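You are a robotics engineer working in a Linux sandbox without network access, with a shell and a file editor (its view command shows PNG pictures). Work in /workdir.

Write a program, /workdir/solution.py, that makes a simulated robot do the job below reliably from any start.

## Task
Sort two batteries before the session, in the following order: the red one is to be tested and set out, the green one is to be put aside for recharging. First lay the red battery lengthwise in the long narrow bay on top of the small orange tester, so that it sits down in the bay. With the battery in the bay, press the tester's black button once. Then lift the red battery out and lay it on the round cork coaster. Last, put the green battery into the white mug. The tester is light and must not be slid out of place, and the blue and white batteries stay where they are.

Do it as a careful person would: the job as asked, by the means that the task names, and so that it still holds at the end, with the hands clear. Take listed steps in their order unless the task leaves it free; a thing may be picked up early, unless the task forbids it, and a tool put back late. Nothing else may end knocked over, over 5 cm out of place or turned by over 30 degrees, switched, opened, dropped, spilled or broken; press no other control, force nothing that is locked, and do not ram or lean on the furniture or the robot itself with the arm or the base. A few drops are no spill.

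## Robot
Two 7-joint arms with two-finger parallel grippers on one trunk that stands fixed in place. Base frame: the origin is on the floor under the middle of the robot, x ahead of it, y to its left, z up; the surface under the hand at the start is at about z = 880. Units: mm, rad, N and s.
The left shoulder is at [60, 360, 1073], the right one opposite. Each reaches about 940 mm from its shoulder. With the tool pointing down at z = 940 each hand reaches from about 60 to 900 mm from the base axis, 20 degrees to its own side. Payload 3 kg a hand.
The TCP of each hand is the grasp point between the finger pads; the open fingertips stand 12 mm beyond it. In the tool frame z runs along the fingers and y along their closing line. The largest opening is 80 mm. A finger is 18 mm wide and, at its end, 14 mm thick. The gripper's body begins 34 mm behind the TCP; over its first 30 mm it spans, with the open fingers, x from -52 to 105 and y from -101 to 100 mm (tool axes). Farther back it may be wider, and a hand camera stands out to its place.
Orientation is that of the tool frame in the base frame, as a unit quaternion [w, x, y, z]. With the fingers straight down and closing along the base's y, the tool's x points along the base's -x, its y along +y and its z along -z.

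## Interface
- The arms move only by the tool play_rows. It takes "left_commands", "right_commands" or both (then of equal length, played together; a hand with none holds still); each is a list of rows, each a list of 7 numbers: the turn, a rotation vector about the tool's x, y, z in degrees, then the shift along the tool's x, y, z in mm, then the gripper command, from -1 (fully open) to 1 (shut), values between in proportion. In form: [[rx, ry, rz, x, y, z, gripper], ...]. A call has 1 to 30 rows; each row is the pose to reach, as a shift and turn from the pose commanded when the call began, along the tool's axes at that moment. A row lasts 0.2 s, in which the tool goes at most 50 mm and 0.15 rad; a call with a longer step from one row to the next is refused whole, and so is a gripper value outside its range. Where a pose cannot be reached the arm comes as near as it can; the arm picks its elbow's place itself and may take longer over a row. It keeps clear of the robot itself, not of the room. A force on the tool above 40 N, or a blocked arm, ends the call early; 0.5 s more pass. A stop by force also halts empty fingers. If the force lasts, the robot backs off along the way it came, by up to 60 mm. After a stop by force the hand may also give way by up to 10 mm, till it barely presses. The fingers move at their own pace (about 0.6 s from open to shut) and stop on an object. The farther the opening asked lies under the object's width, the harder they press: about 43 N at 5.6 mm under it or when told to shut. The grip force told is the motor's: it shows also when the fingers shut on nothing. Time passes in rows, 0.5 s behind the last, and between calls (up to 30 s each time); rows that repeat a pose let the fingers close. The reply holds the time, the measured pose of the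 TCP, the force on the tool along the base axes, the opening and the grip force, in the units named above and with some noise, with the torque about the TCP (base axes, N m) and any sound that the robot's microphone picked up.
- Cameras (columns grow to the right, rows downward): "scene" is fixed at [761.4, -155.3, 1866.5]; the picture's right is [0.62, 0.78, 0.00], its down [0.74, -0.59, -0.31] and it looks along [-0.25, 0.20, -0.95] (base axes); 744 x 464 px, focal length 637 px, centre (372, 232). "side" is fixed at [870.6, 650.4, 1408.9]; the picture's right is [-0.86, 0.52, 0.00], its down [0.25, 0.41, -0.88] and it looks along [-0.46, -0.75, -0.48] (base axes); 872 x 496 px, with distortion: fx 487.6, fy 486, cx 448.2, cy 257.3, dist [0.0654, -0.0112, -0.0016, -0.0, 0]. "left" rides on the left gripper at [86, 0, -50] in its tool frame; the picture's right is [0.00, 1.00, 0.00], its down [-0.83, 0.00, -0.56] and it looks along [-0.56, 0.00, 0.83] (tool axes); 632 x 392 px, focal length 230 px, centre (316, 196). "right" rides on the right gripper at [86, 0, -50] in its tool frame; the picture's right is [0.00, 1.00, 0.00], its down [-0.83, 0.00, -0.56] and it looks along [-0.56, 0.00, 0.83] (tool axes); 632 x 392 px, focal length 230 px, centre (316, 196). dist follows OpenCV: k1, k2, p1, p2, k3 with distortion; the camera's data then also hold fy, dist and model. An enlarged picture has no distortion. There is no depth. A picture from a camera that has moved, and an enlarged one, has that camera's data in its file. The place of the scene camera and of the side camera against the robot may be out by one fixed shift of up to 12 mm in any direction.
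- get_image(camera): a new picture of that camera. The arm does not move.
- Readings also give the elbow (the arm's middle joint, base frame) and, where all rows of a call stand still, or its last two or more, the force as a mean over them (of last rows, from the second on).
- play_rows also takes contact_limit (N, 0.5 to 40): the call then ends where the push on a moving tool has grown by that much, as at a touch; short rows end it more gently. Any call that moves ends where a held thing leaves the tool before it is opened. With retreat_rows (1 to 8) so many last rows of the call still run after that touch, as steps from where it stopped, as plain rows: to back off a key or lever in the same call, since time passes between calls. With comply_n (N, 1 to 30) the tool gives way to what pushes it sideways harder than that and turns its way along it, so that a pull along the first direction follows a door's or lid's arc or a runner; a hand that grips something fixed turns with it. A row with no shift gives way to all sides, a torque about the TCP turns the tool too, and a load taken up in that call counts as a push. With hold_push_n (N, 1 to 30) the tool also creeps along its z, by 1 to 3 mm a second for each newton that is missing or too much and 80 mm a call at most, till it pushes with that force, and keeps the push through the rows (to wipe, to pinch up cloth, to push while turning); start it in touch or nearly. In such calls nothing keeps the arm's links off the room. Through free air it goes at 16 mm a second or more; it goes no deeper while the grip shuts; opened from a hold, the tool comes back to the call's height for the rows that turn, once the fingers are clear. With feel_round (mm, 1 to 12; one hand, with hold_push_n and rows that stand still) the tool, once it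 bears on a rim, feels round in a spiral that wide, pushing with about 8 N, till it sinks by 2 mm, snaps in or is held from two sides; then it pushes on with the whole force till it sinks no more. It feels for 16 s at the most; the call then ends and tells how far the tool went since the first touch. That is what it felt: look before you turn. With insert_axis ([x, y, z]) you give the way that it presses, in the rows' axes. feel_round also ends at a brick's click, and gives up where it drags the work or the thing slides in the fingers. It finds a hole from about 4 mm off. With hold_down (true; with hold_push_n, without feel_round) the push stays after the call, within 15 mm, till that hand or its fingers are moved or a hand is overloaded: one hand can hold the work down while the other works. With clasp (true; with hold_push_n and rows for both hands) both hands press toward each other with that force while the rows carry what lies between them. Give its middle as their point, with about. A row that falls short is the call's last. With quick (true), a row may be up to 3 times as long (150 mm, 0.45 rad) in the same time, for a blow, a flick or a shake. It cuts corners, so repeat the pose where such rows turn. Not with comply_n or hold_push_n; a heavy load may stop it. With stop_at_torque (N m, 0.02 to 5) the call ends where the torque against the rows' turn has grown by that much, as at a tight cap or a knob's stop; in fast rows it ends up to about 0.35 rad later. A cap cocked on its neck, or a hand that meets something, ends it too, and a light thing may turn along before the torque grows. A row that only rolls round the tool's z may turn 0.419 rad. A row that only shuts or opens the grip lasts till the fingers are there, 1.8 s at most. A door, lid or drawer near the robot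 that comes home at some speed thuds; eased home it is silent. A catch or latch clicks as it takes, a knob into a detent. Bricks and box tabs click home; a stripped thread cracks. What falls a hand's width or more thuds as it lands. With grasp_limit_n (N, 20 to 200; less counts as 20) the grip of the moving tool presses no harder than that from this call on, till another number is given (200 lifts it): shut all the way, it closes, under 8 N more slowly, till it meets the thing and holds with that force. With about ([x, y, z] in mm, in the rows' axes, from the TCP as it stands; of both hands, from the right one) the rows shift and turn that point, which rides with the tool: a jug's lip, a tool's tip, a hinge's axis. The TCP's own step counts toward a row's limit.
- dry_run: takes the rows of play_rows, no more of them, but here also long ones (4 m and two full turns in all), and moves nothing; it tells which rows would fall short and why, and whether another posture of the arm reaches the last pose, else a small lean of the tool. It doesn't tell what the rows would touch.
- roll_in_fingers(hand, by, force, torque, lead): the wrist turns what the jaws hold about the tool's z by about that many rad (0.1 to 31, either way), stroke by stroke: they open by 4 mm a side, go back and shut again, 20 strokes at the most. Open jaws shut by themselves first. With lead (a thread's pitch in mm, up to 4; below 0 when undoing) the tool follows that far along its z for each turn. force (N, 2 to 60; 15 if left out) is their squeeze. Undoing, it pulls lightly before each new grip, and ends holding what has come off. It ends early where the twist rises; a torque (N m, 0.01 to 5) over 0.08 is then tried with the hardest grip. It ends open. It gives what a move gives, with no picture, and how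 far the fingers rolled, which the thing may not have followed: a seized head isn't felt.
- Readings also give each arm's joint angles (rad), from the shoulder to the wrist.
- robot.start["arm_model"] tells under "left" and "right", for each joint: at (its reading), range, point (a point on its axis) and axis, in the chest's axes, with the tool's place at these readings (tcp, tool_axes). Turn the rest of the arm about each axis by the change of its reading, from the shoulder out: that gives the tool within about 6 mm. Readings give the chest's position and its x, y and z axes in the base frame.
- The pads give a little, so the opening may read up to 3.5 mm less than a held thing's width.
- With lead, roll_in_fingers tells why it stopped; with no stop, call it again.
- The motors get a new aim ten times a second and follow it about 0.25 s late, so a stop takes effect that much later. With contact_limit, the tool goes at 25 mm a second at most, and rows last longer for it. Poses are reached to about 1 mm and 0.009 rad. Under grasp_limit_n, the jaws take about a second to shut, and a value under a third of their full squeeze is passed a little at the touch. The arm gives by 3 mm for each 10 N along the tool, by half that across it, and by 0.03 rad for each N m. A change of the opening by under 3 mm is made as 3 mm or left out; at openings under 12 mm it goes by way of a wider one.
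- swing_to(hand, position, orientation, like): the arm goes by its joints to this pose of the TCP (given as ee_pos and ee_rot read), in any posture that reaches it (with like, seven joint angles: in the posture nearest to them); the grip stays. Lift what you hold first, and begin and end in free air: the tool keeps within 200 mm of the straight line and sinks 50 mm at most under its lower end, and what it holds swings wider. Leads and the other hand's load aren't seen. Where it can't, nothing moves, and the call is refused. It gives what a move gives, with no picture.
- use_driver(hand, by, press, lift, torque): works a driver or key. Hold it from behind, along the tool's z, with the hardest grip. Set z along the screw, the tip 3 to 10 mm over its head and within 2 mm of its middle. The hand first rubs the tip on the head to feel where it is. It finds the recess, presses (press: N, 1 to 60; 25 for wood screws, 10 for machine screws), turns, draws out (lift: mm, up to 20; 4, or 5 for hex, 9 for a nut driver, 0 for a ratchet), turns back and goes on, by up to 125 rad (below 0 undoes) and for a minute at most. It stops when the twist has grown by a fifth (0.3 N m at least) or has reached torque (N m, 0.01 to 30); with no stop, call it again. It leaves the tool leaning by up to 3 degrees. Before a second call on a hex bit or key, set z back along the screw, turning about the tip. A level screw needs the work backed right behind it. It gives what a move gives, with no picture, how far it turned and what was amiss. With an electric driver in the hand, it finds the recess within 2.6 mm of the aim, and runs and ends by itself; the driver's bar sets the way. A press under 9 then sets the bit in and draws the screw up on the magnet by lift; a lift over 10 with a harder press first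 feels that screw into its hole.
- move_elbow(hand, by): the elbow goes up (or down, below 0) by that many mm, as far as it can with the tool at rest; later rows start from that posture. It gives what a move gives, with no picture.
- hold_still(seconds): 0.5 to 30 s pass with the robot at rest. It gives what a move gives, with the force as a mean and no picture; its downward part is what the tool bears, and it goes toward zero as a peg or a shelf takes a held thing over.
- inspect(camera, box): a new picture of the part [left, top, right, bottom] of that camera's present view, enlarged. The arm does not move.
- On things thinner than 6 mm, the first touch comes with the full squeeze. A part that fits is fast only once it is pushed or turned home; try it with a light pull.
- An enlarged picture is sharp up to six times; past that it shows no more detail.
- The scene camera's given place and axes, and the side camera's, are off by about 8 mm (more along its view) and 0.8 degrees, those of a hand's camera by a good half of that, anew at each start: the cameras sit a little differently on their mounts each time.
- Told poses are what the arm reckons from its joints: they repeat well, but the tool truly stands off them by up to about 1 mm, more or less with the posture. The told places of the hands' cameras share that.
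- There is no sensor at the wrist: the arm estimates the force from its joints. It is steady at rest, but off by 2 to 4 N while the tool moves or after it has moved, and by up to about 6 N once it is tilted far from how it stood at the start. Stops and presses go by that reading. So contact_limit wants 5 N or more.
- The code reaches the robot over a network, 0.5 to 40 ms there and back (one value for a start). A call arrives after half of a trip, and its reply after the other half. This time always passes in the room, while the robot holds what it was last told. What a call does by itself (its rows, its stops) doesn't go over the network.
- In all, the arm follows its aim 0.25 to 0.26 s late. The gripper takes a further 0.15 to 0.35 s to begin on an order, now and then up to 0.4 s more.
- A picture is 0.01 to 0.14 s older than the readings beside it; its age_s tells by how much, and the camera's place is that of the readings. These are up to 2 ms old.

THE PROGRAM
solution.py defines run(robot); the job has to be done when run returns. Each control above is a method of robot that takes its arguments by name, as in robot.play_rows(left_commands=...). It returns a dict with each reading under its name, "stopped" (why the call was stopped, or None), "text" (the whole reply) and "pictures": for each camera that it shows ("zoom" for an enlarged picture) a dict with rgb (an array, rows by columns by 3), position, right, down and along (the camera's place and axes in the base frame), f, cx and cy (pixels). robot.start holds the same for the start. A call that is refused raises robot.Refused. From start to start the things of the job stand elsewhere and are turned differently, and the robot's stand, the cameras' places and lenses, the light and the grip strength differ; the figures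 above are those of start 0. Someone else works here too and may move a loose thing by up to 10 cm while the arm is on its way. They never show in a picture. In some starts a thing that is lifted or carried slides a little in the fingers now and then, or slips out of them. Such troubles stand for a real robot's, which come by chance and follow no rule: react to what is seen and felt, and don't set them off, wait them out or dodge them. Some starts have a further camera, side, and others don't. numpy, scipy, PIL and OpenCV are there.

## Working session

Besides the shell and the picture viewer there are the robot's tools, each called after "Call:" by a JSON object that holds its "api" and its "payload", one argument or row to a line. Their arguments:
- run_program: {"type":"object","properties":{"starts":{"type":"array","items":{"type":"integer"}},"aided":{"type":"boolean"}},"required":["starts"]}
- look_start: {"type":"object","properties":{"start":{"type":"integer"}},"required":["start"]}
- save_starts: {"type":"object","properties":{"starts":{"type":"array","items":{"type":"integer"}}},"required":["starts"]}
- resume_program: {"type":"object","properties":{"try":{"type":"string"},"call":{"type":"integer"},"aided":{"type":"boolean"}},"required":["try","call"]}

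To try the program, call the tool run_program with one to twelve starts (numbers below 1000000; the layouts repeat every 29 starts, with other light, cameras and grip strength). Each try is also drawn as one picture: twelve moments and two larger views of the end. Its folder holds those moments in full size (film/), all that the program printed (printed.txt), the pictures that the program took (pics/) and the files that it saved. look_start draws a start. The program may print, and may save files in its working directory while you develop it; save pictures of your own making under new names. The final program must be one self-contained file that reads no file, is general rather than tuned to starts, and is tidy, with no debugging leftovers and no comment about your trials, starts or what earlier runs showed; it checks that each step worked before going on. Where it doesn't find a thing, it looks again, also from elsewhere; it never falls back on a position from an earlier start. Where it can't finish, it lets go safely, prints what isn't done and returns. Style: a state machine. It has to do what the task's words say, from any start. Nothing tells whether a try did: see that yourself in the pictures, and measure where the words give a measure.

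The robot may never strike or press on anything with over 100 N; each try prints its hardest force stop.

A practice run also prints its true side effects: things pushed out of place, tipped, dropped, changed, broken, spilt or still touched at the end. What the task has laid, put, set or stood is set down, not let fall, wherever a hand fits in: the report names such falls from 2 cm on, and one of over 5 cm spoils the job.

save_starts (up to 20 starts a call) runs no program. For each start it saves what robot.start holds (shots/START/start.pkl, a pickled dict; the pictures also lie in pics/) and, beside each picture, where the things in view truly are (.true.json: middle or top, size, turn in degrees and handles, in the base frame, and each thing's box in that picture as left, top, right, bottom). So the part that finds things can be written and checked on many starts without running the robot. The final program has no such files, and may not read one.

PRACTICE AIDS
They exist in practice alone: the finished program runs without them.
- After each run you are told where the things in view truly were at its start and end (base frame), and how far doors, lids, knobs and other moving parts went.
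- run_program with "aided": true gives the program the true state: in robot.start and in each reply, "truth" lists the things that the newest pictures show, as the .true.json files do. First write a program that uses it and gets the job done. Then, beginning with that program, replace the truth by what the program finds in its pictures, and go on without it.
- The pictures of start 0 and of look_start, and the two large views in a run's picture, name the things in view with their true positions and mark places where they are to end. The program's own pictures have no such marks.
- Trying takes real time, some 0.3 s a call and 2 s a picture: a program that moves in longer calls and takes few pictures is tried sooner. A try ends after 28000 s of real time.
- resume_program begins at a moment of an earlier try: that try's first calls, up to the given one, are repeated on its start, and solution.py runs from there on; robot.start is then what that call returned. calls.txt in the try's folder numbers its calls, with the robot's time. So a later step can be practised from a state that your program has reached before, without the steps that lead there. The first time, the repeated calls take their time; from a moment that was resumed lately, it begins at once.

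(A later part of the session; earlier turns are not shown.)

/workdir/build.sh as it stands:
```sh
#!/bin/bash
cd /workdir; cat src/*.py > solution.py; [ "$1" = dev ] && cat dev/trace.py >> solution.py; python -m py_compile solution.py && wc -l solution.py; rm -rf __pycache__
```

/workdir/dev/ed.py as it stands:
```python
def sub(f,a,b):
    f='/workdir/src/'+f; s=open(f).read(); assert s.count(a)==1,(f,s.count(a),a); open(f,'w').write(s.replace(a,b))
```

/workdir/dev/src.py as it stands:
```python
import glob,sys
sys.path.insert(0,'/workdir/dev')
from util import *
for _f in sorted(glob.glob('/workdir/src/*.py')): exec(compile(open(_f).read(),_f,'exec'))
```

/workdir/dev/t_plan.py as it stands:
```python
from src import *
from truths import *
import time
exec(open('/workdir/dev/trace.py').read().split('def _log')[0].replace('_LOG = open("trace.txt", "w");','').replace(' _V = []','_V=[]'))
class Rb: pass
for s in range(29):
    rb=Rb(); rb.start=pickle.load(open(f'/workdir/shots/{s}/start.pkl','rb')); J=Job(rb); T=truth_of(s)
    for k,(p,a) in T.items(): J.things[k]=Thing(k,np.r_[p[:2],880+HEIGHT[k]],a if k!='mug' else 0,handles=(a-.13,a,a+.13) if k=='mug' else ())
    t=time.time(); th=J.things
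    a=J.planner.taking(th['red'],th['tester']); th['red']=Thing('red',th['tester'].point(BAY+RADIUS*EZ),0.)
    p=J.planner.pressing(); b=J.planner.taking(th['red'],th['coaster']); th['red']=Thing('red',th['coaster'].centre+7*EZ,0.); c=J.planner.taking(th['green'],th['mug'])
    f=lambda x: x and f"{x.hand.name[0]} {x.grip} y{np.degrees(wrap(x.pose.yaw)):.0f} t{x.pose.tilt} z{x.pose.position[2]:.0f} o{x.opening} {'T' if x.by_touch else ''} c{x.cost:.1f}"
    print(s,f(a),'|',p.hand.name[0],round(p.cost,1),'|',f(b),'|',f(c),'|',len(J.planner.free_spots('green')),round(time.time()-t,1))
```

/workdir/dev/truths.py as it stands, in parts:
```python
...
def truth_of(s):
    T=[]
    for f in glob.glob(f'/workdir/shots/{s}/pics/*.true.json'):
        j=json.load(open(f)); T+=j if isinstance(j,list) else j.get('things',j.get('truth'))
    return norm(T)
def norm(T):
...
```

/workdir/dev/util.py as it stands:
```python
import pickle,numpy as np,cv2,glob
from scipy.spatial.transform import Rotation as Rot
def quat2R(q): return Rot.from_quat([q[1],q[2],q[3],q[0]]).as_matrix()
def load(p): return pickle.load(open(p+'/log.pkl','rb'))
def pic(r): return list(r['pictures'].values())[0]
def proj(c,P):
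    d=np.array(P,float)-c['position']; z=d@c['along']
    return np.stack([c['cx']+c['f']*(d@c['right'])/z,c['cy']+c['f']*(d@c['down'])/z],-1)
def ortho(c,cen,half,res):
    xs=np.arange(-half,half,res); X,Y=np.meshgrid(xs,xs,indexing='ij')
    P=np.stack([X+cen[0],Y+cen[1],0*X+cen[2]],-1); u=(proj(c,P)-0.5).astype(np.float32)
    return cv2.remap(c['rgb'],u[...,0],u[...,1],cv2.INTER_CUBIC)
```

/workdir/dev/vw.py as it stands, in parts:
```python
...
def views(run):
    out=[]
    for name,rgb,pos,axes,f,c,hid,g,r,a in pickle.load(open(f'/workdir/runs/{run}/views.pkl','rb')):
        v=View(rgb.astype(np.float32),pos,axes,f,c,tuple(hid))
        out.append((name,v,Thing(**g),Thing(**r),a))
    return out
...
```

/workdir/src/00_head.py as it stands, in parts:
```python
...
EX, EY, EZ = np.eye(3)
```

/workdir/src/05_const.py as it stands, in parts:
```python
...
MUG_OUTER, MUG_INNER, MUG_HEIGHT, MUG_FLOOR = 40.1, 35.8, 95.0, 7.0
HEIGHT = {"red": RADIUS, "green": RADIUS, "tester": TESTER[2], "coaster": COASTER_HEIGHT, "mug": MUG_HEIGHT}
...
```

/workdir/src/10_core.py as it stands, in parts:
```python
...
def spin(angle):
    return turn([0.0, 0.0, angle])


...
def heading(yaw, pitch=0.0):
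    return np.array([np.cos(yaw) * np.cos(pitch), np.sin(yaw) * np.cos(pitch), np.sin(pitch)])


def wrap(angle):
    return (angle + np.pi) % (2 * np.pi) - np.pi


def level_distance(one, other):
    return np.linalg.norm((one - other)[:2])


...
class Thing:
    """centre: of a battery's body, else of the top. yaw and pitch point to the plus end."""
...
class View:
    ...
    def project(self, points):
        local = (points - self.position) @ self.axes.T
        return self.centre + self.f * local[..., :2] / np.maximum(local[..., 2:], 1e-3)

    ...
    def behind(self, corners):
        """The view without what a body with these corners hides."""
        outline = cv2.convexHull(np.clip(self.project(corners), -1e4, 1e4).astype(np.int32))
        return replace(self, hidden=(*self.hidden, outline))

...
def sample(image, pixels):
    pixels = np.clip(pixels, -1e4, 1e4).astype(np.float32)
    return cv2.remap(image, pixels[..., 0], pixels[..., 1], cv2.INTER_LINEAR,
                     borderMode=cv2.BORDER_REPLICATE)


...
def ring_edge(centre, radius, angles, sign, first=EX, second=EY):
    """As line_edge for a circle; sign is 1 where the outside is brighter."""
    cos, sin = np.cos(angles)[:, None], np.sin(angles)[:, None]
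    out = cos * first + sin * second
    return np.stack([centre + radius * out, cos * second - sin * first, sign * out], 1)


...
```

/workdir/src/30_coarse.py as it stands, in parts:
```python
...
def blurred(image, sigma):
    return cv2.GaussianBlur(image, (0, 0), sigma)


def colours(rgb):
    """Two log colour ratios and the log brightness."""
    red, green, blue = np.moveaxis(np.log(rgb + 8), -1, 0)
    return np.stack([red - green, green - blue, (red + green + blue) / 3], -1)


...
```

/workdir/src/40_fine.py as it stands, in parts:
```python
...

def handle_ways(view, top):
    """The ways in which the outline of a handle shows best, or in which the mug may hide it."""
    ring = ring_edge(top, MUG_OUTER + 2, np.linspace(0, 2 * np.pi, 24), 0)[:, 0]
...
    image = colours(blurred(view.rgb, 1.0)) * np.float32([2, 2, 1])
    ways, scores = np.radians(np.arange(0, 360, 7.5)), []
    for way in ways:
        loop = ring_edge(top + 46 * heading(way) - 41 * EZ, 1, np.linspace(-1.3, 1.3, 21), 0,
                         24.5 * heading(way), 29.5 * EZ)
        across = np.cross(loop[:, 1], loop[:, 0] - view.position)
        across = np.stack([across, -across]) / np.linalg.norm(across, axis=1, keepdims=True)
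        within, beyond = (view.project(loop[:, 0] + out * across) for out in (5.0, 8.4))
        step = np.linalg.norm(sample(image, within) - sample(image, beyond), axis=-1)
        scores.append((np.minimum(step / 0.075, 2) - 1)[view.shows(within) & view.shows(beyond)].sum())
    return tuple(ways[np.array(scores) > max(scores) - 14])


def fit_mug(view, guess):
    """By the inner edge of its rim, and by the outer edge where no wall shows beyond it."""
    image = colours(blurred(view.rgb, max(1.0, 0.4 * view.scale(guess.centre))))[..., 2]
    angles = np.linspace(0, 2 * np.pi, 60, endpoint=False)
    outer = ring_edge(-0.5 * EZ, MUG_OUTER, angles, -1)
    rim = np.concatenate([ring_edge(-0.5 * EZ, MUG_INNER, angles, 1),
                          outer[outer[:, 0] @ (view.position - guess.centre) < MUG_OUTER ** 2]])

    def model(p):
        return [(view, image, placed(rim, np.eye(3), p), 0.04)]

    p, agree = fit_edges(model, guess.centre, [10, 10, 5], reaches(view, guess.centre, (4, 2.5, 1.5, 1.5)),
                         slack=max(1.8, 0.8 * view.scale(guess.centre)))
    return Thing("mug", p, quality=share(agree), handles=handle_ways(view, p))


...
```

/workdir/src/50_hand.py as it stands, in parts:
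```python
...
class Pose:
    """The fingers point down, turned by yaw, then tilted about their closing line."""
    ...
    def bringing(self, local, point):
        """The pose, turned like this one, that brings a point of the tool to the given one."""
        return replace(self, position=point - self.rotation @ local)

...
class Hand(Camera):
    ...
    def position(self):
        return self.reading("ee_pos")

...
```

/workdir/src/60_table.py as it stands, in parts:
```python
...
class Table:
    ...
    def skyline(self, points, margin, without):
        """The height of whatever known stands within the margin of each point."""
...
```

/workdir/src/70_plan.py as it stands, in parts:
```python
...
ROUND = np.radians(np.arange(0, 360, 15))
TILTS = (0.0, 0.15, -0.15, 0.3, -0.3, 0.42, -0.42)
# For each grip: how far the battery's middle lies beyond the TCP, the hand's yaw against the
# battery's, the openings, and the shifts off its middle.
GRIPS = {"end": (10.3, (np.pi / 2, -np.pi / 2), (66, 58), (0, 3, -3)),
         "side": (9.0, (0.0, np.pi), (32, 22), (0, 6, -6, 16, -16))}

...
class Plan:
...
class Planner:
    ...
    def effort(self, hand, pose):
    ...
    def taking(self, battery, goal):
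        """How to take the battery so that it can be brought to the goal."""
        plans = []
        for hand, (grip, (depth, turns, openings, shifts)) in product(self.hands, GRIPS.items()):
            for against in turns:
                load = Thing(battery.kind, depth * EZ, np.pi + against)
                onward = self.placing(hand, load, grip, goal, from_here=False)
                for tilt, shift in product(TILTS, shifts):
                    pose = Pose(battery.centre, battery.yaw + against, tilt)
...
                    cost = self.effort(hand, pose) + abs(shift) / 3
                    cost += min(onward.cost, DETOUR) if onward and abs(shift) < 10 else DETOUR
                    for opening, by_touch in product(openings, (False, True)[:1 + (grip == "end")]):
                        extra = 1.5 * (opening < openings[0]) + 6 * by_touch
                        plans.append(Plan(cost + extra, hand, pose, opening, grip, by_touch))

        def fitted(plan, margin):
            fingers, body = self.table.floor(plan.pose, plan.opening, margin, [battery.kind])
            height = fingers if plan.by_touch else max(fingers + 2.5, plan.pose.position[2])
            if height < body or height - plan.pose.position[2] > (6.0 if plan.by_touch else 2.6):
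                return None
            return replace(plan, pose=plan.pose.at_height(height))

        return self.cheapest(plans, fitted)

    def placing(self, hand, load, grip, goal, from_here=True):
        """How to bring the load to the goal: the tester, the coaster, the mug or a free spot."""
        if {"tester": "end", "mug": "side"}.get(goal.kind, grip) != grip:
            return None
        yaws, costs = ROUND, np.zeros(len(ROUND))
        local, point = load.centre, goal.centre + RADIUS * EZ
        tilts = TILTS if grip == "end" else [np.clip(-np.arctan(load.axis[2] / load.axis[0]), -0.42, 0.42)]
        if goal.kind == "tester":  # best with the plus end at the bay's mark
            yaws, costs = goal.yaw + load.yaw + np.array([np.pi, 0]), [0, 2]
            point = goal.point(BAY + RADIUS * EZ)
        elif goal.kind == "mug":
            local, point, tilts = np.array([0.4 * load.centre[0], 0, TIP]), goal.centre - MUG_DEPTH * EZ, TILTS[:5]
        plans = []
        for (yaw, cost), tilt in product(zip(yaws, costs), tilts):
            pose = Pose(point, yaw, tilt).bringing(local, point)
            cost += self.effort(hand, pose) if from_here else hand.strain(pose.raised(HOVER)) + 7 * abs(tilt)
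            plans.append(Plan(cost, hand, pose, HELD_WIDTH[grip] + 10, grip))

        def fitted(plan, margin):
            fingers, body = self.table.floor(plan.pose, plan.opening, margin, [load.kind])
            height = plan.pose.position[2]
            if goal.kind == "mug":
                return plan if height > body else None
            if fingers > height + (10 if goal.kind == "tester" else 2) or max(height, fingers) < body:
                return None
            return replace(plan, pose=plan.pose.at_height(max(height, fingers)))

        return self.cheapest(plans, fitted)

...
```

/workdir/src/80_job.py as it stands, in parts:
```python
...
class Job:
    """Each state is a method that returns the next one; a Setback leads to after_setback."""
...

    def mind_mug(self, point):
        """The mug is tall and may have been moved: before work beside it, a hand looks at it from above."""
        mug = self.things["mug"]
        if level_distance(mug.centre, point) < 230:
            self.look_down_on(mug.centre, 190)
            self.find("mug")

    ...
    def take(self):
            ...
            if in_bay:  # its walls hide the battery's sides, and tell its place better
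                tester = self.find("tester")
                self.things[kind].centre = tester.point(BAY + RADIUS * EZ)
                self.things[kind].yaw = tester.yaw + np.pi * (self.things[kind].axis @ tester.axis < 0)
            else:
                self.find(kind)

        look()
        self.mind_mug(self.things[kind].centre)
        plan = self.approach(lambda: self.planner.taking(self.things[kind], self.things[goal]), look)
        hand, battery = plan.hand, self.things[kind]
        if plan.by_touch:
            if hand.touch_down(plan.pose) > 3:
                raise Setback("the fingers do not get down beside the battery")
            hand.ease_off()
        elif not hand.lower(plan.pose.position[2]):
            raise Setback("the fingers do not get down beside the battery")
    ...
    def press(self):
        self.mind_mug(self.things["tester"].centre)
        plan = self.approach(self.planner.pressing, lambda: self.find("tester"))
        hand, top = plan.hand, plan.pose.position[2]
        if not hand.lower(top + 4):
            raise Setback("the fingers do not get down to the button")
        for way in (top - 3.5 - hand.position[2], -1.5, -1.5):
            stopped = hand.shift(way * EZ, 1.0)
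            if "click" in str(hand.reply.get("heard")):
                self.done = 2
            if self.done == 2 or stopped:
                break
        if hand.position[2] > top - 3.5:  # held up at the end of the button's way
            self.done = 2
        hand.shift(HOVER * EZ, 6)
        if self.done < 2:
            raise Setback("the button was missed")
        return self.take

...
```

Call:
{"api": "run_program", "payload": {
  "starts": [15,16,17,19,21,22,25,26]
}}

```text
start 15: the program ran to its end; ended at 161 s after 115 calls; force stops 0; side effects: none; picture: runs/013_start15/film.png
truly, at the start (base frame, mm): rechargeable battery middle [614.0, 202.0, 887.0], turned -8.0 degrees; battery tester's bay top [630.0, -58.0, 896.0], turned -90.0 degrees; battery test button middle [614.0, -104.0, 906.0], slid to -0.0 (shut 0.0, open 2.0); coaster middle [709.0, 113.0, 883.0], turned 120.0 degrees; rechargeable battery middle [508.0, -246.0, 887.0], turned 86.0 degrees; mug middle [637.0, -387.0, 927.0], turned 83.0 degrees; battery tester middle [630.0, -88.0, 892.0], turned -90.0 degrees; tempo knob middle [838.0, -7.0, 917.0], turned to -0.0 degrees (shut 0.0, open 270.0); metronome switch middle [836.0, -58.0, 915.0], slid to 0.0 (shut 0.0, open 12.0); metronome middle [850.0, -10.0, 895.0], turned -83.0 degrees; crumpled lyric sheet middle [799.0, 320.0, 902.0], turned 0.0 degrees
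truly, at the end (base frame, mm): rechargeable battery middle [709.0, 105.0, 893.0], turned -90.0 degrees; battery tester's bay top [630.0, -58.0, 896.0], turned -90.0 degrees; battery test button middle [614.0, -104.0, 906.0], slid to -0.0 (shut 0.0, open 2.0); coaster middle [709.0, 113.0, 883.0], turned 120.0 degrees; rechargeable battery middle [636.0, -405.0, 894.0], turned 90.0 degrees; mug middle [637.0, -387.0, 927.0], turned 83.0 degrees
truly, parts that move: battery test button slides from 0 (shut) to 2 (open) mm: -0 at the start, -0 to 2 on the way, -0 at the end; tempo knob turns from 0 (shut) to 270 (open) degrees: -0 at the start, -0 to -0 on the way, -0 at the end; metronome switch slides from 0 (shut) to 12 (open) mm: 0 at the start, 0 to 0 on the way, 0 at the end; recorder power switch slides from 0 (shut) to 12 (open) mm: 0 at the start, 0 to 0 on the way, 0 at the end; recorder's grey button slides from 0 (shut) to 2 (open) mm: -0 at the start, -0 to -0 on the way, -0 at the end; recorder's red button slides from 0 (shut) to 2 (open) mm: -0 at the start, -0 to -0 on the way, -0 at the end; lead test button slides from 0 (shut) to 2 (open) mm: -0 at the start, -0 to -0 on the way, -0 at the end
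All done.

start 16: the program ran to its end; ended at 162 s after 117 calls; force stops 0; side effects: none; picture: runs/013_start16/film.png
truly, at the start (base frame, mm): rechargeable battery middle [714.0, 292.0, 887.0], turned -12.0 degrees; battery tester's bay top [630.0, 22.0, 896.0], turned -90.0 degrees; battery test button middle [614.0, -24.0, 906.0], slid to -0.0 (shut 0.0, open 2.0); coaster middle [619.0, 142.0, 883.0], turned 30.0 degrees; rechargeable battery middle [509.0, -74.0, 887.0], turned 62.0 degrees; mug middle [599.0, -389.0, 927.0], turned 77.0 degrees; battery tester middle [630.0, -8.0, 892.0], turned -90.0 degrees; recorder's grey button middle [853.0, -237.0, 920.0], slid to -0.0 (shut 0.0, open 2.0); recorder power switch middle [840.0, -306.0, 923.0], slid to 0.0 (shut 0.0, open 12.0); recorder's red button middle [858.0, -192.0, 920.0], slid to -0.0 (shut 0.0, open 2.0); metronome switch middle [836.0, -58.0, 915.0], slid to 0.0 (shut 0.0, open 12.0); tempo knob middle [838.0, -7.0, 917.0], turned to -0.0 degrees (shut 0.0, open 270.0); desk recorder middle [904.0, -253.0, 899.0], turned -96.0 degrees; crumpled lyric sheet middle [799.0, 320.0, 902.0], turned 0.0 degrees; memory card middle [829.0, -406.0, 902.0], turned -76.0 degrees; metronome middle [850.0, -10.0, 895.0], turned -83.0 degrees
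truly, at the end (base frame, mm): rechargeable battery middle [619.0, 150.0, 893.0], turned -91.0 degrees; battery tester's bay top [631.0, 22.0, 896.0], turned -90.0 degrees; battery test button middle [615.0, -24.0, 906.0], slid to -0.0 (shut 0.0, open 2.0); coaster middle [619.0, 142.0, 883.0], turned 30.0 degrees; rechargeable battery middle [595.0, -406.0, 894.0], turned 60.0 degrees; mug middle [599.0, -389.0, 927.0], turned 77.0 degrees
truly, parts that move: battery test button slides from 0 (shut) to 2 (open) mm: -0 at the start, -0 to 2 on the way, -0 at the end; recorder's grey button slides from 0 (shut) to 2 (open) mm: -0 at the start, -0 to -0 on the way, -0 at the end; recorder power switch slides from 0 (shut) to 12 (open) mm: 0 at the start, 0 to 0 on the way, 0 at the end; recorder's red button slides from 0 (shut) to 2 (open) mm: -0 at the start, -0 to -0 on the way, -0 at the end; metronome switch slides from 0 (shut) to 12 (open) mm: 0 at the start, 0 to 0 on the way, 0 at the end; tempo knob turns from 0 (shut) to 270 (open) degrees: -0 at the start, -0 to -0 on the way, -0 at the end; lead test button slides from 0 (shut) to 2 (open) mm: -0 at the start, -0 to -0 on the way, -0 at the end
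All done.

start 17: the program ran to its end; ended at 189 s after 127 calls; force stops 0; side effects: none; picture: runs/013_start17/film.png
truly, at the start (base frame, mm): rechargeable battery middle [750.0, -56.0, 887.0], turned -63.0 degrees; battery tester's bay top [630.0, 43.0, 896.0], turned -90.0 degrees; battery test button middle [614.0, -3.0, 906.0], slid to -0.0 (shut 0.0, open 2.0); coaster middle [802.0, 139.0, 883.0], turned 94.0 degrees; rechargeable battery middle [541.0, -169.0, 887.0], turned -80.0 degrees; mug middle [679.0, -406.0, 927.0], turned -162.0 degrees; battery tester middle [630.0, 13.0, 892.0], turned -90.0 degrees; crumpled lyric sheet middle [799.0, 270.0, 902.0], turned 0.0 degrees
truly, at the end (base frame, mm): rechargeable battery middle [801.0, 146.0, 893.0], turned -75.0 degrees; battery tester's bay top [630.0, 43.0, 896.0], turned -90.0 degrees; battery test button middle [614.0, -3.0, 906.0], slid to -0.0 (shut 0.0, open 2.0); coaster middle [802.0, 139.0, 883.0], turned 94.0 degrees; rechargeable battery middle [697.0, -400.0, 894.0], turned -75.0 degrees; mug middle [679.0, -406.0, 927.0], turned -162.0 degrees; elbow mat middle [538.0, 658.0, 883.0], turned 0.0 degrees
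truly, parts that move: battery test button slides from 0 (shut) to 2 (open) mm: -0 at the start, -0 to 2 on the way, -0 at the end; recorder's red button slides from 0 (shut) to 2 (open) mm: -0 at the start, -0 to -0 on the way, -0 at the end; recorder's grey button slides from 0 (shut) to 2 (open) mm: -0 at the start, -0 to -0 on the way, -0 at the end; recorder power switch slides from 0 (shut) to 12 (open) mm: 0 at the start, 0 to 0 on the way, 0 at the end; metronome switch slides from 0 (shut) to 12 (open) mm: 0 at the start, 0 to 0 on the way, 0 at the end; tempo knob turns from 0 (shut) to 270 (open) degrees: -0 at the start, -0 to -0 on the way, -0 at the end
All done.

start 19: the program ran to its end; ended at 171 s after 118 calls; force stops 0; side effects: none; picture: runs/013_start19/film.png
truly, at the start (base frame, mm): rechargeable battery middle [704.0, 228.0, 887.0], turned 134.0 degrees; battery tester's bay top [583.0, 60.0, 896.0], turned -90.0 degrees; battery test button middle [567.0, 14.0, 906.0], slid to -0.0 (shut 0.0, open 2.0); coaster middle [540.0, 453.0, 883.0], turned -46.0 degrees; rechargeable battery middle [684.0, -185.0, 887.0], turned 160.0 degrees; mug middle [706.0, -399.0, 927.0], turned -63.0 degrees; battery tester middle [583.0, 30.0, 892.0], turned -90.0 degrees; crumpled lyric sheet middle [799.0, 320.0, 902.0], turned 0.0 degrees; recorder's red button middle [858.0, -192.0, 920.0], slid to -0.0 (shut 0.0, open 2.0); recorder's grey button middle [853.0, -237.0, 920.0], slid to -0.0 (shut 0.0, open 2.0); metronome switch middle [836.0, -58.0, 915.0], slid to 0.0 (shut 0.0, open 12.0); recorder power switch middle [840.0, -306.0, 923.0], slid to 0.0 (shut 0.0, open 12.0)
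truly, at the end (base frame, mm): rechargeable battery middle [540.0, 445.0, 893.0], turned 90.0 degrees; battery tester's bay top [583.0, 60.0, 896.0], turned -90.0 degrees; battery test button middle [567.0, 14.0, 906.0], slid to -0.0 (shut 0.0, open 2.0); coaster middle [540.0, 453.0, 883.0], turned -46.0 degrees; rechargeable battery middle [698.0, -384.0, 894.0], turned 165.0 degrees; mug middle [706.0, -399.0, 927.0], turned -63.0 degrees
truly, parts that move: battery test button slides from 0 (shut) to 2 (open) mm: -0 at the start, -0 to 2 on the way, -0 at the end; recorder's red button slides from 0 (shut) to 2 (open) mm: -0 at the start, -0 to -0 on the way, -0 at the end; recorder's grey button slides from 0 (shut) to 2 (open) mm: -0 at the start, -0 to -0 on the way, -0 at the end; metronome switch slides from 0 (shut) to 12 (open) mm: 0 at the start, 0 to 0 on the way, 0 at the end; recorder power switch slides from 0 (shut) to 12 (open) mm: 0 at the start, 0 to 0 on the way, 0 at the end; tempo knob turns from 0 (shut) to 270 (open) degrees: -0 at the start, -0 to -0 on the way, -0 at the end; c eight piano key turns from 0 (shut) to 3 (open) degrees: -0 at the start, -0 to -0 on the way, -0 at the end; b seven piano key turns from 0 (shut) to 3 (open) degrees: -0 at the start, -0 to -0 on the way, -0 at the end
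All done.

start 21: the program ran to its end; ended at 180 s after 146 calls; force stops 0; side effects: none; picture: runs/013_start21/film.png
truly, at the start (base frame, mm): rechargeable battery middle [712.0, 98.0, 887.0], turned -16.0 degrees; battery tester's bay top [558.0, 10.0, 896.0], turned -90.0 degrees; battery test button middle [542.0, -36.0, 906.0], slid to -0.0 (shut 0.0, open 2.0); coaster middle [578.0, 416.0, 883.0], turned 172.0 degrees; rechargeable battery middle [520.0, -340.0, 887.0], turned 117.0 degrees; mug middle [538.0, -256.0, 927.0], turned -174.0 degrees; battery tester middle [558.0, -20.0, 892.0], turned -90.0 degrees
truly, at the end (base frame, mm): rechargeable battery middle [578.0, 412.0, 893.0], turned -90.0 degrees; battery tester's bay top [558.0, 10.0, 896.0], turned -90.0 degrees; battery test button middle [542.0, -36.0, 906.0], slid to -0.0 (shut 0.0, open 2.0); coaster middle [578.0, 416.0, 883.0], turned 172.0 degrees; rechargeable battery middle [520.0, -340.0, 887.0], turned 117.0 degrees; mug middle [538.0, -256.0, 927.0], turned -174.0 degrees; elbow mat middle [538.0, 658.0, 883.0], turned 0.0 degrees
truly, parts that move: battery test button slides from 0 (shut) to 2 (open) mm: -0 at the start, -0 to 2 on the way, -0 at the end; recorder's red button slides from 0 (shut) to 2 (open) mm: -0 at the start, -0 to -0 on the way, -0 at the end; recorder's grey button slides from 0 (shut) to 2 (open) mm: -0 at the start, -0 to -0 on the way, -0 at the end; recorder power switch slides from 0 (shut) to 12 (open) mm: 0 at the start, 0 to 0 on the way, 0 at the end; metronome switch slides from 0 (shut) to 12 (open) mm: 0 at the start, 0 to 0 on the way, 0 at the end; tempo knob turns from 0 (shut) to 270 (open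) degrees: -0 at the start, -0 to -0 on the way, -0 at the end; b seven piano key turns from 0 (shut) to 3 (open) degrees: -0 at the start, -0 to -0 on the way, -0 at the end; a seven piano key turns from 0 (shut) to 3 (open) degrees: -0 at the start, -0 to -0 on the way, -0 at the end
take: there is no room or reach for the hand
take: there is no room or reach for the hand
take: there is no room or reach for the hand
take: there is no room or reach for the hand
take: there is no room or reach for the hand
take: there is no room or reach for the hand
take: there is no room or reach for the hand
take: there is no room or reach for the hand
take: there is no room or reach for the hand
Not done: put the green battery into the mug

start 22: the program ran to its end; ended at 199 s after 126 calls; force stops 0; side effects: none; picture: runs/013_start22/film.png
truly, at the start (base frame, mm): rechargeable battery middle [677.0, 152.0, 887.0], turned -109.0 degrees; battery tester's bay top [680.0, -80.0, 896.0], turned -90.0 degrees; battery test button middle [664.0, -126.0, 906.0], slid to -0.0 (shut 0.0, open 2.0); coaster middle [757.0, 51.0, 883.0], turned -25.0 degrees; rechargeable battery middle [578.0, -485.0, 887.0], turned 157.0 degrees; mug middle [733.0, -512.0, 927.0], turned 142.0 degrees
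truly, at the end (base frame, mm): rechargeable battery middle [757.0, 59.0, 893.0], turned -90.0 degrees; battery tester's bay top [680.0, -80.0, 896.0], turned -90.0 degrees; battery test button middle [665.0, -126.0, 906.0], slid to -0.0 (shut 0.0, open 2.0); coaster middle [757.0, 51.0, 883.0], turned -25.0 degrees; rechargeable battery middle [748.0, -522.0, 894.0], turned 150.0 degrees; mug middle [733.0, -512.0, 927.0], turned 143.0 degrees; elbow mat middle [588.0, 658.0, 883.0], turned 0.0 degrees
truly, parts that move: battery test button slides from 0 (shut) to 2 (open) mm: -0 at the start, -0 to 2 on the way, -0 at the end; metronome switch slides from 0 (shut) to 12 (open) mm: 0 at the start, 0 to 0 on the way, 0 at the end; tempo knob turns from 0 (shut) to 270 (open) degrees: -0 at the start, -0 to -0 on the way, -0 at the end; recorder's red button slides from 0 (shut) to 2 (open) mm: -0 at the start, -0 to -0 on the way, -0 at the end; recorder's grey button slides from 0 (shut) to 2 (open) mm: -0 at the start, -0 to -0 on the way, -0 at the end; recorder power switch slides from 0 (shut) to 12 (open) mm: 0 at the start, 0 to 0 on the way, 0 at the end; lead test button slides from 0 (shut) to 2 (open) mm: -0 at the start, -0 to -0 on the way, -0 at the end
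All done.

start 25: the program ran to its end; ended at 184 s after 125 calls; force stops 0; side effects: none; picture: runs/013_start25/film.png
truly, at the start (base frame, mm): rechargeable battery middle [796.0, -38.0, 887.0], turned 114.0 degrees; battery tester's bay top [680.0, -18.0, 896.0], turned -90.0 degrees; battery test button middle [664.0, -64.0, 906.0], slid to -0.0 (shut 0.0, open 2.0); coaster middle [630.0, 339.0, 883.0], turned 25.0 degrees; rechargeable battery middle [589.0, -315.0, 887.0], turned -90.0 degrees; mug middle [703.0, -371.0, 927.0], turned 72.0 degrees
truly, at the end (base frame, mm): rechargeable battery middle [630.0, 341.0, 893.0], turned 90.0 degrees; battery tester's bay top [681.0, -18.0, 896.0], turned -90.0 degrees; battery test button middle [665.0, -64.0, 906.0], slid to -0.0 (shut 0.0, open 2.0); coaster middle [630.0, 339.0, 883.0], turned 25.0 degrees; rechargeable battery middle [701.0, -389.0, 894.0], turned -90.0 degrees; mug middle [703.0, -371.0, 927.0], turned 72.0 degrees; elbow mat middle [588.0, 658.0, 883.0], turned 0.0 degrees
truly, parts that move: battery test button slides from 0 (shut) to 2 (open) mm: -0 at the start, -0 to 2 on the way, -0 at the end; metronome switch slides from 0 (shut) to 12 (open) mm: 0 at the start, 0 to 0 on the way, 0 at the end; tempo knob turns from 0 (shut) to 270 (open) degrees: -0 at the start, -0 to -0 on the way, -0 at the end; recorder's red button slides from 0 (shut) to 2 (open) mm: -0 at the start, -0 to -0 on the way, -0 at the end; recorder's grey button slides from 0 (shut) to 2 (open) mm: -0 at the start, -0 to -0 on the way, -0 at the end; recorder power switch slides from 0 (shut) to 12 (open) mm: 0 at the start, 0 to 0 on the way, 0 at the end; c eight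 piano key turns from 0 (shut) to 3 (open) degrees: -0 at the start, -0 to -0 on the way, -0 at the end; b seven piano key turns from 0 (shut) to 3 (open) degrees: -0 at the start, -0 to -0 on the way, -0 at the end
All done.

start 26: the program ran to its end; ended at 180 s after 129 calls; force stops 0; side effects: none; picture: runs/013_start26/film.png
truly, at the start (base frame, mm): rechargeable battery middle [705.0, 355.0, 887.0], turned -98.0 degrees; battery tester's bay top [695.0, 110.0, 896.0], turned -90.0 degrees; battery test button middle [679.0, 64.0, 906.0], slid to -0.0 (shut 0.0, open 2.0); coaster middle [832.0, 177.0, 883.0], turned -92.0 degrees; rechargeable battery middle [685.0, -160.0, 887.0], turned 53.0 degrees; mug middle [577.0, -240.0, 927.0], turned 44.0 degrees; battery tester middle [695.0, 80.0, 892.0], turned -90.0 degrees; crumpled lyric sheet middle [799.0, 370.0, 902.0], turned 0.0 degrees
truly, at the end (base frame, mm): rechargeable battery middle [837.0, 176.0, 893.0], turned -16.0 degrees; battery tester's bay top [695.0, 110.0, 896.0], turned -90.0 degrees; battery test button middle [679.0, 64.0, 906.0], slid to -0.0 (shut 0.0, open 2.0); coaster middle [832.0, 177.0, 883.0], turned -92.0 degrees; rechargeable battery middle [569.0, -256.0, 894.0], turned 60.0 degrees; mug middle [577.0, -240.0, 927.0], turned 44.0 degrees
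truly, parts that move: battery test button slides from 0 (shut) to 2 (open) mm: -0 at the start, -0 to 2 on the way, -0 at the end; recorder power switch slides from 0 (shut) to 12 (open) mm: 0 at the start, 0 to 0 on the way, 0 at the end; recorder's grey button slides from 0 (shut) to 2 (open) mm: -0 at the start, -0 to -0 on the way, -0 at the end; recorder's red button slides from 0 (shut) to 2 (open) mm: -0 at the start, -0 to -0 on the way, -0 at the end; tempo knob turns from 0 (shut) to 270 (open) degrees: -0 at the start, -0 to -0 on the way, -0 at the end; metronome switch slides from 0 (shut) to 12 (open) mm: 0 at the start, 0 to 0 on the way, 0 at the end
All done.
```

```bash
cd /workdir && python dev/st.py 013
```

```text
013_start15 mq 0.82 0.85 | minq t0.99 m0.80 c0.92 g0.97 r0.66 | none {'red': 2, 'green': 1} | td -0.44 -0.48 0.48 | mv | aside 0
     load 0.6/9.4 0.4/9.3 -0.0/14.0 -0.1/14.0 2.1/7.2 2.3/7.2
013_start16 mq 0.73 0.8 | minq t0.98 m0.87 c0.95 g0.80 r0.75 | none {'red': 1} | td 0.18 0.08 0.94 | mv | aside 0
     load 0.9/9.3 0.7/9.3 0.7/14.0 0.5/14.0 -0.8/8.6 -0.8/10.3
013_start17 mq 0.77 0.78 | minq t0.99 m0.84 c0.93 g0.94 r0.66 | none {'green': 1, 'coaster': 2, 'red': 1} | td -0.25 -0.11 0.89 | mv | aside 0
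     load 0.6/9.4 0.0/9.8 -1.8/14.2 -2.6/13.3 1.3/8.5 0.9/10.5
013_start19 mq 0.76 0.84 | minq t0.97 m0.76 c0.97 g0.94 r0.75 | none {} | td 0.16 -0.18 0.15 | mv | aside 0
     load 0.2/9.8 -0.3/10.0 -0.3/14.0 -0.1/14.0 3.5/7.4 3.3/7.5
013_start21 mq 0.78 0.82 | minq t0.97 m0.83 c0.98 g0.97 r0.91 | none {'red': 2} | td -0.08 0.01 -0.73 | mv | aside 0
     load -0.7/10.4 -0.9/11.4 1.6/14.3 1.5/15.5 
     !! SETBACK take there is no room or reach for the hand 
     !! SETBACK take there is no room or reach for the hand 
     !! SETBACK take there is no room or reach for the hand 
     !! SETBACK take there is no room or reach for the hand 
     !! SETBACK take there is no room or reach for the hand 
     !! SETBACK take there is no room or reach for the hand 
     !! SETBACK take there is no room or reach for the hand 
     !! SETBACK take there is no room or reach for the hand 
     !! SETBACK take there is no room or reach for the hand
013_start22 mq 0.89 0.88 | minq t0.97 m0.83 c0.92 g0.94 r0.72 | none {'red': 2, 'coaster': 2} | td 0.19 0.35 0.93 | mv | aside 0
     load 2.7/8.9 2.4/8.9 -0.5/13.9 -0.7/14.0 2.9/6.9 3.6/6.4
013_start25 mq 0.85 0.83 | minq t0.98 m0.81 c0.95 g0.97 r0.75 | none {} | td -0.03 0.19 -0.87 | mv | aside 0
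     load -0.3/11.6 -0.4/11.6 0.2/14.2 -0.0/16.6 2.1/8.0 1.6/8.2
013_start26 mq 0.76 0.78 | minq t0.97 m0.82 c0.97 g0.91 r0.81 | none {'green': 1, 'coaster': 2, 'red': 2} | td -0.22 0.0 0.41 | mv | aside 0
     load 1.3/9.8 1.1/9.9 0.4/14.0 -0.1/14.1 -3.1/11.8 -1.7/11.0
```

```bash
cd /workdir && sed -n '/== check_coaster/,$p' runs/013_start21/trace.txt | grep -E "sight|==" | cut -c1-260 | sed 's/sight.*->/->/' | head -14; cd dev; python - <<'EOF'
from vw import *
V=views('013_start21'); print([i for i,v in enumerate(V) if v[3].kind=='mug'][:8],[i for i,v in enumerate(V) if v[3].kind=='green'][:8])
EOF
```

```text
== check_coaster t=124.7 cpu=8
   -> coaster[577.5, 414.3, 886.7] yaw0.0 p0.0 q0.98 
   -> red[577.1, 410.0, 893.7] yaw0.1 p-0.0 q0.91 
== take t=127.7 cpu=8
   -> green[520.1, -340.1, 887.7] yaw-153.6 p0.0 q1.00 
   -> mug[555.7, -254.0, 975.7] yaw0.0 p0.0 q0.84 h[188, 248] 
== look_again t=136.2 cpu=9
   -> green[520.0, -339.7, 887.7] yaw-153.6 p0.0 q1.00 
== take t=139.0 cpu=9
   -> green[520.0, -339.8, 887.7] yaw-153.6 p0.0 q1.00 
   -> mug[555.7, -253.8, 975.7] yaw0.0 p0.0 q0.85 h[188, 248] 
== look_again t=141.0 cpu=10
   -> green[520.1, -339.7, 887.7] yaw-153.6 p0.0 q1.00 
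== take t=143.8 cpu=11
[2, 3, 43, 44, 49, 50, 55, 56] [6, 7, 41, 42, 45, 46, 47, 48]
```

```bash
cd /workdir/dev; python vw.py 013_start21:2,43,49
```

```text
(no output)
```

View /workdir/dev/m.png

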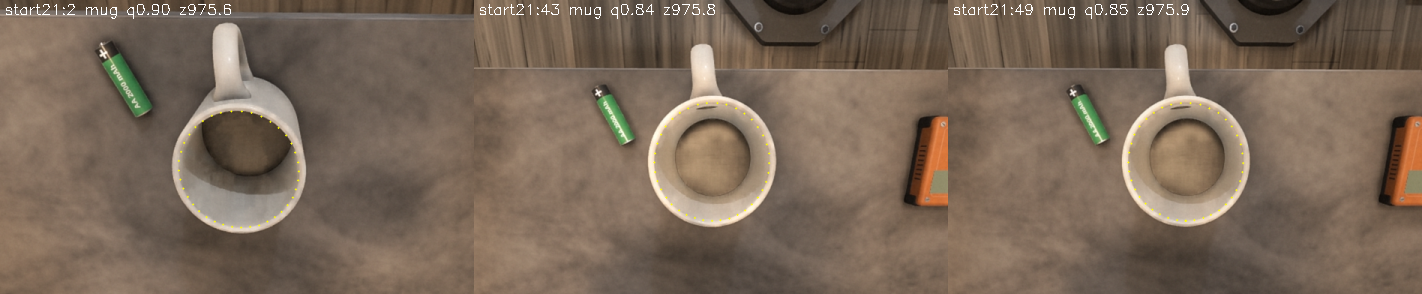

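```bash
cd /workdir/dev && python - <<'EOF'
from ed import sub
sub('40_fine.py','''    ring = ring_edge(top, MUG_OUTER + 2, np.linspace(0, 2 * np.pi, 24), 0)[:, 0]
    view = view.behind(np.concatenate([ring, ring - MUG_HEIGHT * EZ]))
    image = colours(blurred(view.rgb, 1.0)) * np.float32([2, 2, 1])
''','''    rim, ring = (ring_edge(top, MUG_OUTER + out, np.linspace(0, 2 * np.pi, 24), 0)[:, 0] for out in (-2, 2))
    view = view.behind(np.concatenate([ring, ring - MUG_HEIGHT * EZ]))
    image = colours(blurred(view.rgb, 1.0)) * np.float32([2, 2, 1])
    white = np.median(sample(image, view.project(rim[None]))[0], 0)
''')
sub('40_fine.py','''        scores.append((np.min''','''        step *= np.linalg.norm((sample(image, within) - white)[..., :2], axis=-1) < 0.45
        scores.append((np.min''')
sub('70_plan.py','''# battery's, the openings, and the shifts off its middle.
GRIPS = {"end": (10.3, (np.pi / 2, -np.pi / 2), (66, 58), (0, 3, -3)),
         "side": (9.0, (0.0, np.pi), (32, 22), (0, 6, -6, 16, -16))}''','''# battery's, the openings, and the ways of being off: a shift from its middle, and a skew that the
# closing fingers take out.
GRIPS = {"end": (10.3, (np.pi / 2, -np.pi / 2), (66, 58), [(0, 0), (3, 0), (-3, 0)]),
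         "side": (9.0, (0.0, np.pi), (32, 22), [*product((0, 6, -6), (0, 0.25, -0.25, 0.5, -0.5)), (16, 0), (-16, 0)])}''')
sub('70_plan.py','(depth, turns, openings, shifts)','(depth, turns, openings, offsets)')
sub('70_plan.py','''for tilt, shift in product(TILTS, shifts):
                    pose = Pose(battery.centre, battery.yaw + against, tilt)
                    pose = pose.bringing(depth * EZ, battery.centre + shift * heading(pose.yaw))
                    cost = self.effort(hand, pose) + abs(shift) / 3
''','''for tilt, (shift, skew) in product(TILTS, offsets):
                    pose = Pose(battery.centre, battery.yaw + against + skew, tilt)
                    pose = pose.bringing(depth * EZ, battery.centre + shift * heading(pose.yaw - skew))
                    cost = self.effort(hand, pose) + abs(shift) / 3 + 10 * abs(skew)
''')
sub('70_plan.py','Plan(cost + extra, hand, pose, opening, grip, by_touch)','Plan(cost + extra, hand, pose, opening + 24 * abs(skew), grip, by_touch)')
EOF
cat > t_hd.py <<'EOF'
from vw import *
from truths import *
import os
bad=0;n=0;W=[]
for d in sorted(glob.glob('/workdir/runs/0*_start*')):
    if not os.path.exists(d+'/views.pkl'): continue
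    s=int(d.split('start')[1]); a=truth_of(s%29)['mug'][1]; last=None
    for i,(name,v,g,r,_) in enumerate(views(d.split('/')[-1])):
        if r.kind!='mug' or r.quality<.7 or (last is not None and np.allclose(last,v.position)): continue
        last=v.position; h=np.array(handle_ways(v,r.centre)); e=np.degrees(abs(wrap(h-a))); n+=1
        steep=level_distance(v.position,r.centre)/(v.position[2]-r.centre[2])
        if e.min()>8 or (steep<.15 and e.max()>16): print(d[-11:],i,round(steep,2),'true',round(np.degrees(a)%360),np.degrees(h).round().astype(int).tolist()[:14],len(h))
print(n)
EOF
python t_hd.py
```

```text
/009_start0 24 0.04 true 74 [75, 135, 172, 180, 195, 202] 6
/009_start0 42 0.04 true 74 [75, 172, 180, 188, 195, 202] 6
/009_start0 53 0.8 true 74 [142, 158, 165, 180, 195, 210, 218, 225] 8
/009_start0 64 0.03 true 74 [75, 195, 202] 3
/009_start2 40 0.05 true 235 [0, 7, 15, 232, 248, 322, 330, 338, 345] 9
012_start12 48 0.07 true 169 [15, 68, 120, 128, 135, 142, 150, 158, 165, 172, 180, 292] 12
/012_start9 48 0.06 true 2 [0, 7, 15, 22, 128, 352] 6
013_start17 46 0.06 true 198 [75, 195, 210] 3
013_start19 48 0.05 true 297 [15, 98, 105, 285, 300, 308, 315] 7
013_start25 48 0.05 true 72 [60, 75, 82, 90] 4
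112
```

```bash
cd /workdir/dev; python vw.py 009_start0:24,53 009_start2:40 012_start12:48 012_start9:48 013_start17:46 013_start19:48 013_start25:48 013_start26:48
```

```text
(no output)
```

View /workdir/dev/m.png

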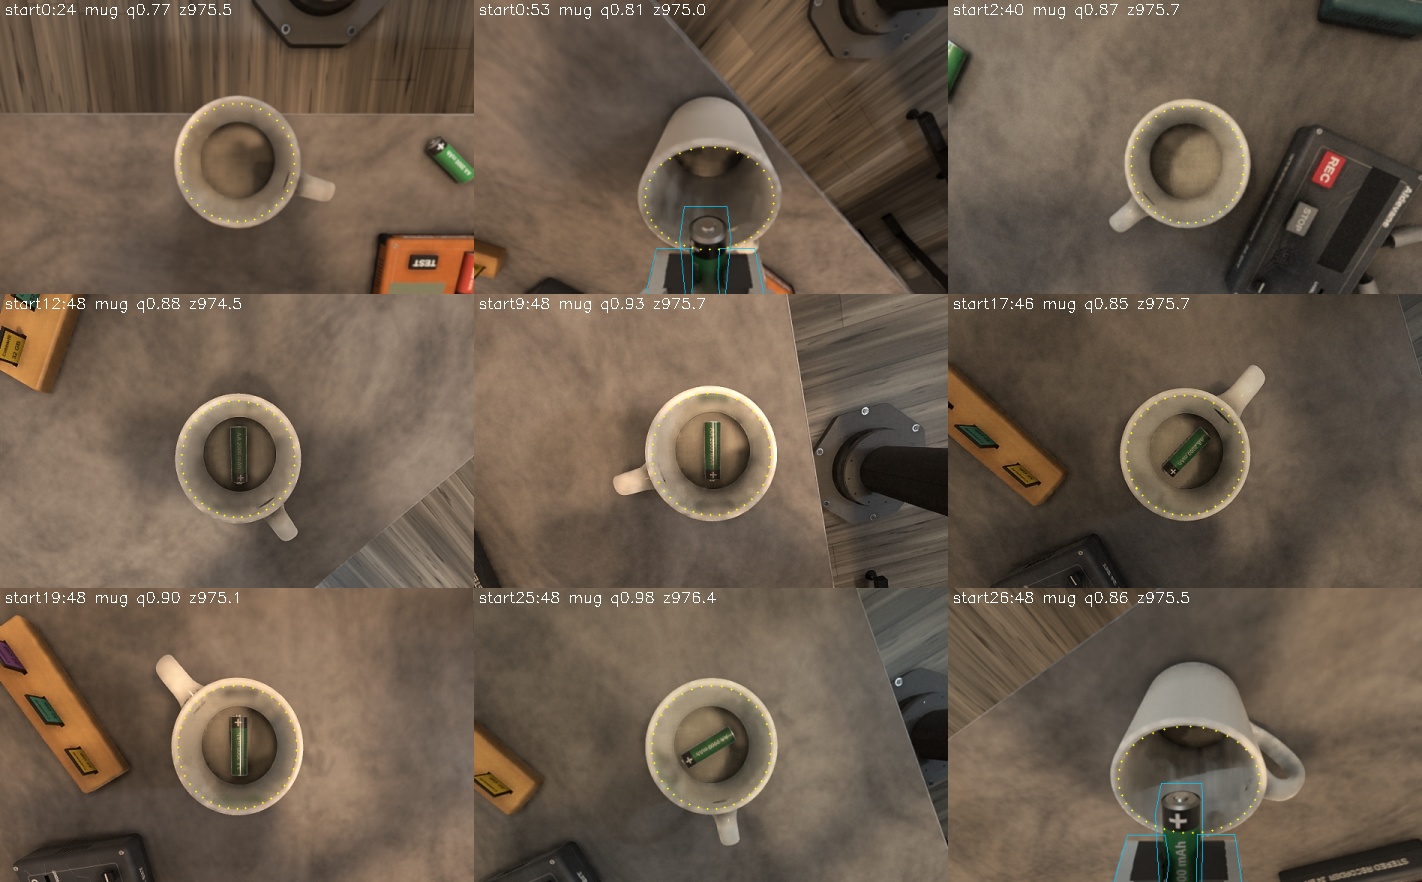

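```bash
cd /workdir/dev && python - <<'EOF'
from ed import sub
s=open('/workdir/src/40_fine.py').read(); i=s.index('def handle_ways'); j=s.index('def fit_mug')
open('/workdir/src/40_fine.py','w').write(s[:i]+'''def handle_ways(view, top):
    """The ways in which a mug's handle may point; only from above does it show, as a pale stub."""
    ways = np.radians(np.arange(0, 360, 4))
    if level_distance(view.position, top) > 0.25 * (view.position[2] - top[2]):
        return tuple(ways)
    colour = colours(blurred(view.rgb, 1.0))
    image = colour[..., 2] - np.linalg.norm(colour[..., :2] - np.median(colour[..., :2], (0, 1)), axis=-1)
    crest = ring_edge(46 * EX - 41 * EZ, 1, np.linspace(0.5, 1.4, 12), 0, 24.5 * EX, 29.5 * EZ)[:, 0]
    left, middle, right = (sample(image, view.project(np.array(
        [top + (crest + aside * EY) @ spin(way).T for way in ways]))) for aside in (10, 0, -10))
    scores = np.clip((middle - np.maximum(left, right)) / 0.15, -1, 1).mean(1)
    return tuple(ways[scores > scores.max() - 0.2])


'''+s[j:])
sub('80_job.py','''    def mind_mug(self, point):''','''    def mind_mug(self, *kinds):''')
sub('80_job.py','''        if level_distance(mug.centre, point) < 230:''','''        if any(level_distance(mug.centre, self.things[kind].centre) < 220 for kind in kinds if kind != "mug"):''')
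sub('80_job.py','self.mind_mug(self.things[kind].centre)','self.mind_mug(kind, goal)')
sub('80_job.py','self.mind_mug(self.things["tester"].centre)','self.mind_mug("tester")')
EOF
sed -i 's/if e.min()>8 or (steep<.15 and e.max()>16)/if steep<.25 and (e.min()>4 or e.max()>10)/' t_hd.py; python t_hd.py
cat > t_rand.py <<'EOF'
from src import *
from truths import *
import time,collections
class Rb: Refused=Exception
rb=Rb(); rb.start=pickle.load(open(f'/workdir/shots/21/start.pkl','rb')); J=Job(rb); T=truth_of(21); rng=np.random.default_rng(0)
for k,(p,a) in T.items(): J.things[k]=Thing(k,np.r_[p[:2],880+HEIGHT[k]],a if k!='mug' else 0,handles=(a-.07,a,a+.07) if k=='mug' else ())
c=J.planner.taking(J.things['green'],J.things['mug']); print(c.grip,c.pose,c.opening,c.cost)
m=J.things['mug']; m.centre=np.array([640,-330,975.])
for d in (70,80,90,100,115):
    C=collections.Counter(); t=time.time()
    for n in range(14):
        while 1:
            a,w,y=rng.uniform(0,6.28,3); m.handles=(a-.07,a,a+.07); g=Thing('green',np.r_[m.centre[:2],887]+d*heading(w),y)
            if J.table.skyline(g.centre+np.linspace(-25,25,9)[:,None]*g.axis,10,['green']).max()<881: break
        J.things['green']=g; c=J.planner.taking(g,m); C['none' if not c else 'aside' if c.cost>14 else 'ok']+=1
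    print(d,dict(C),round((time.time()-t)/14,1))
EOF
python t_rand.py
```

```text
112
side Pose(position=array([ 518.4992023 , -342.19579459,  897.00585433]), yaw=np.float64(7.254424205218055), tilt=-0.3) 44.0 8.58191715789788
70 {'none': 13, 'aside': 1} 2.1
80 {'aside': 3, 'none': 2, 'ok': 9} 1.1
90 {'ok': 11, 'aside': 3} 0.6
100 {'ok': 11, 'none': 3} 0.7
115 {'ok': 13, 'aside': 1} 0.5
```

```bash
cd /workdir/dev && python - <<'EOF'
from ed import sub
sub('70_plan.py','TILTS = (0.0, 0.15, -0.15, 0.3, -0.3, 0.42, -0.42)','TILTS = (0.0, 0.15, -0.15, 0.3, -0.3, 0.45, -0.45, 0.6, -0.6)')
sub('70_plan.py','''            if height < body or height - plan.pose.position[2] > (6.0 if plan.by_touch else 2.6):
''','''            most = 4.7 if plan.by_touch else 2 + 3.5 * abs(plan.pose.tilt)
            if height < body or height - plan.pose.position[2] > most:
''')
sub('70_plan.py','-0.42, 0.42)]','-0.6, 0.6)]')
EOF
sed -i 's/^class Rb: pass/class Rb: Refused=Exception/' t_plan.py; python t_rand.py; python t_plan.py | awk '{ if ($0 ~ /None/ || $0 ~ /t-?0\.[1-9]/) print }'
```

```text
side Pose(position=array([ 518.4992023 , -342.19579459,  897.00585433]), yaw=np.float64(7.254424205218055), tilt=-0.3) 44.0 8.58191715789788
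70 {'none': 12, 'aside': 2} 2.7
80 {'ok': 12, 'aside': 1, 'none': 1} 1.1
90 {'ok': 12, 'aside': 2} 0.6
100 {'ok': 11, 'none': 3} 0.8
115 {'ok': 14} 0.5
12 l end y-18 t-0.15 z897 o66  c2.6 | l 0.6 | l end y-90 t0.0 z916 o66 T c6.9 | r side y-45 t0.0 z896 o32  c0.5 | 30 1.0
14 l end y46 t0.0 z897 o66  c0.6 | r 0.6 | l end y-90 t0.0 z916 o66 T c7.1 | r side y-62 t-0.15 z896 o38.0  c4.2 | 32 0.8
21 l end y-16 t0.0 z897 o66  c0.7 | r 0.6 | l end y-90 t0.0 z916 o66 T c6.9 | r side y56 t-0.3 z897 o44.0  c8.6 | 32 1.0
22 l end y-109 t0.0 z897 o66  c1.0 | r 0.9 | l end y-90 t0.0 z916 o66 T c7.1 | r side y67 t-0.3 z897 o32  c2.7 | 39 0.6
25 l end y-66 t-0.3 z897 o66  c7.6 | l 0.7 | l end y-90 t0.0 z916 o66 T c7.0 | r side y0 t0.0 z896 o32  c-1.9 | 46 0.7
26 l end y-98 t0.0 z897 o66  c0.9 | l 0.6 | l end y-90 t0.0 z916 o66 T c8.0 | r side y-23 t0.3 z897 o38.0  c5.2 | 25 0.6
```

```bash
cd /workdir
./build.sh dev
```

```text
1402 solution.py
```

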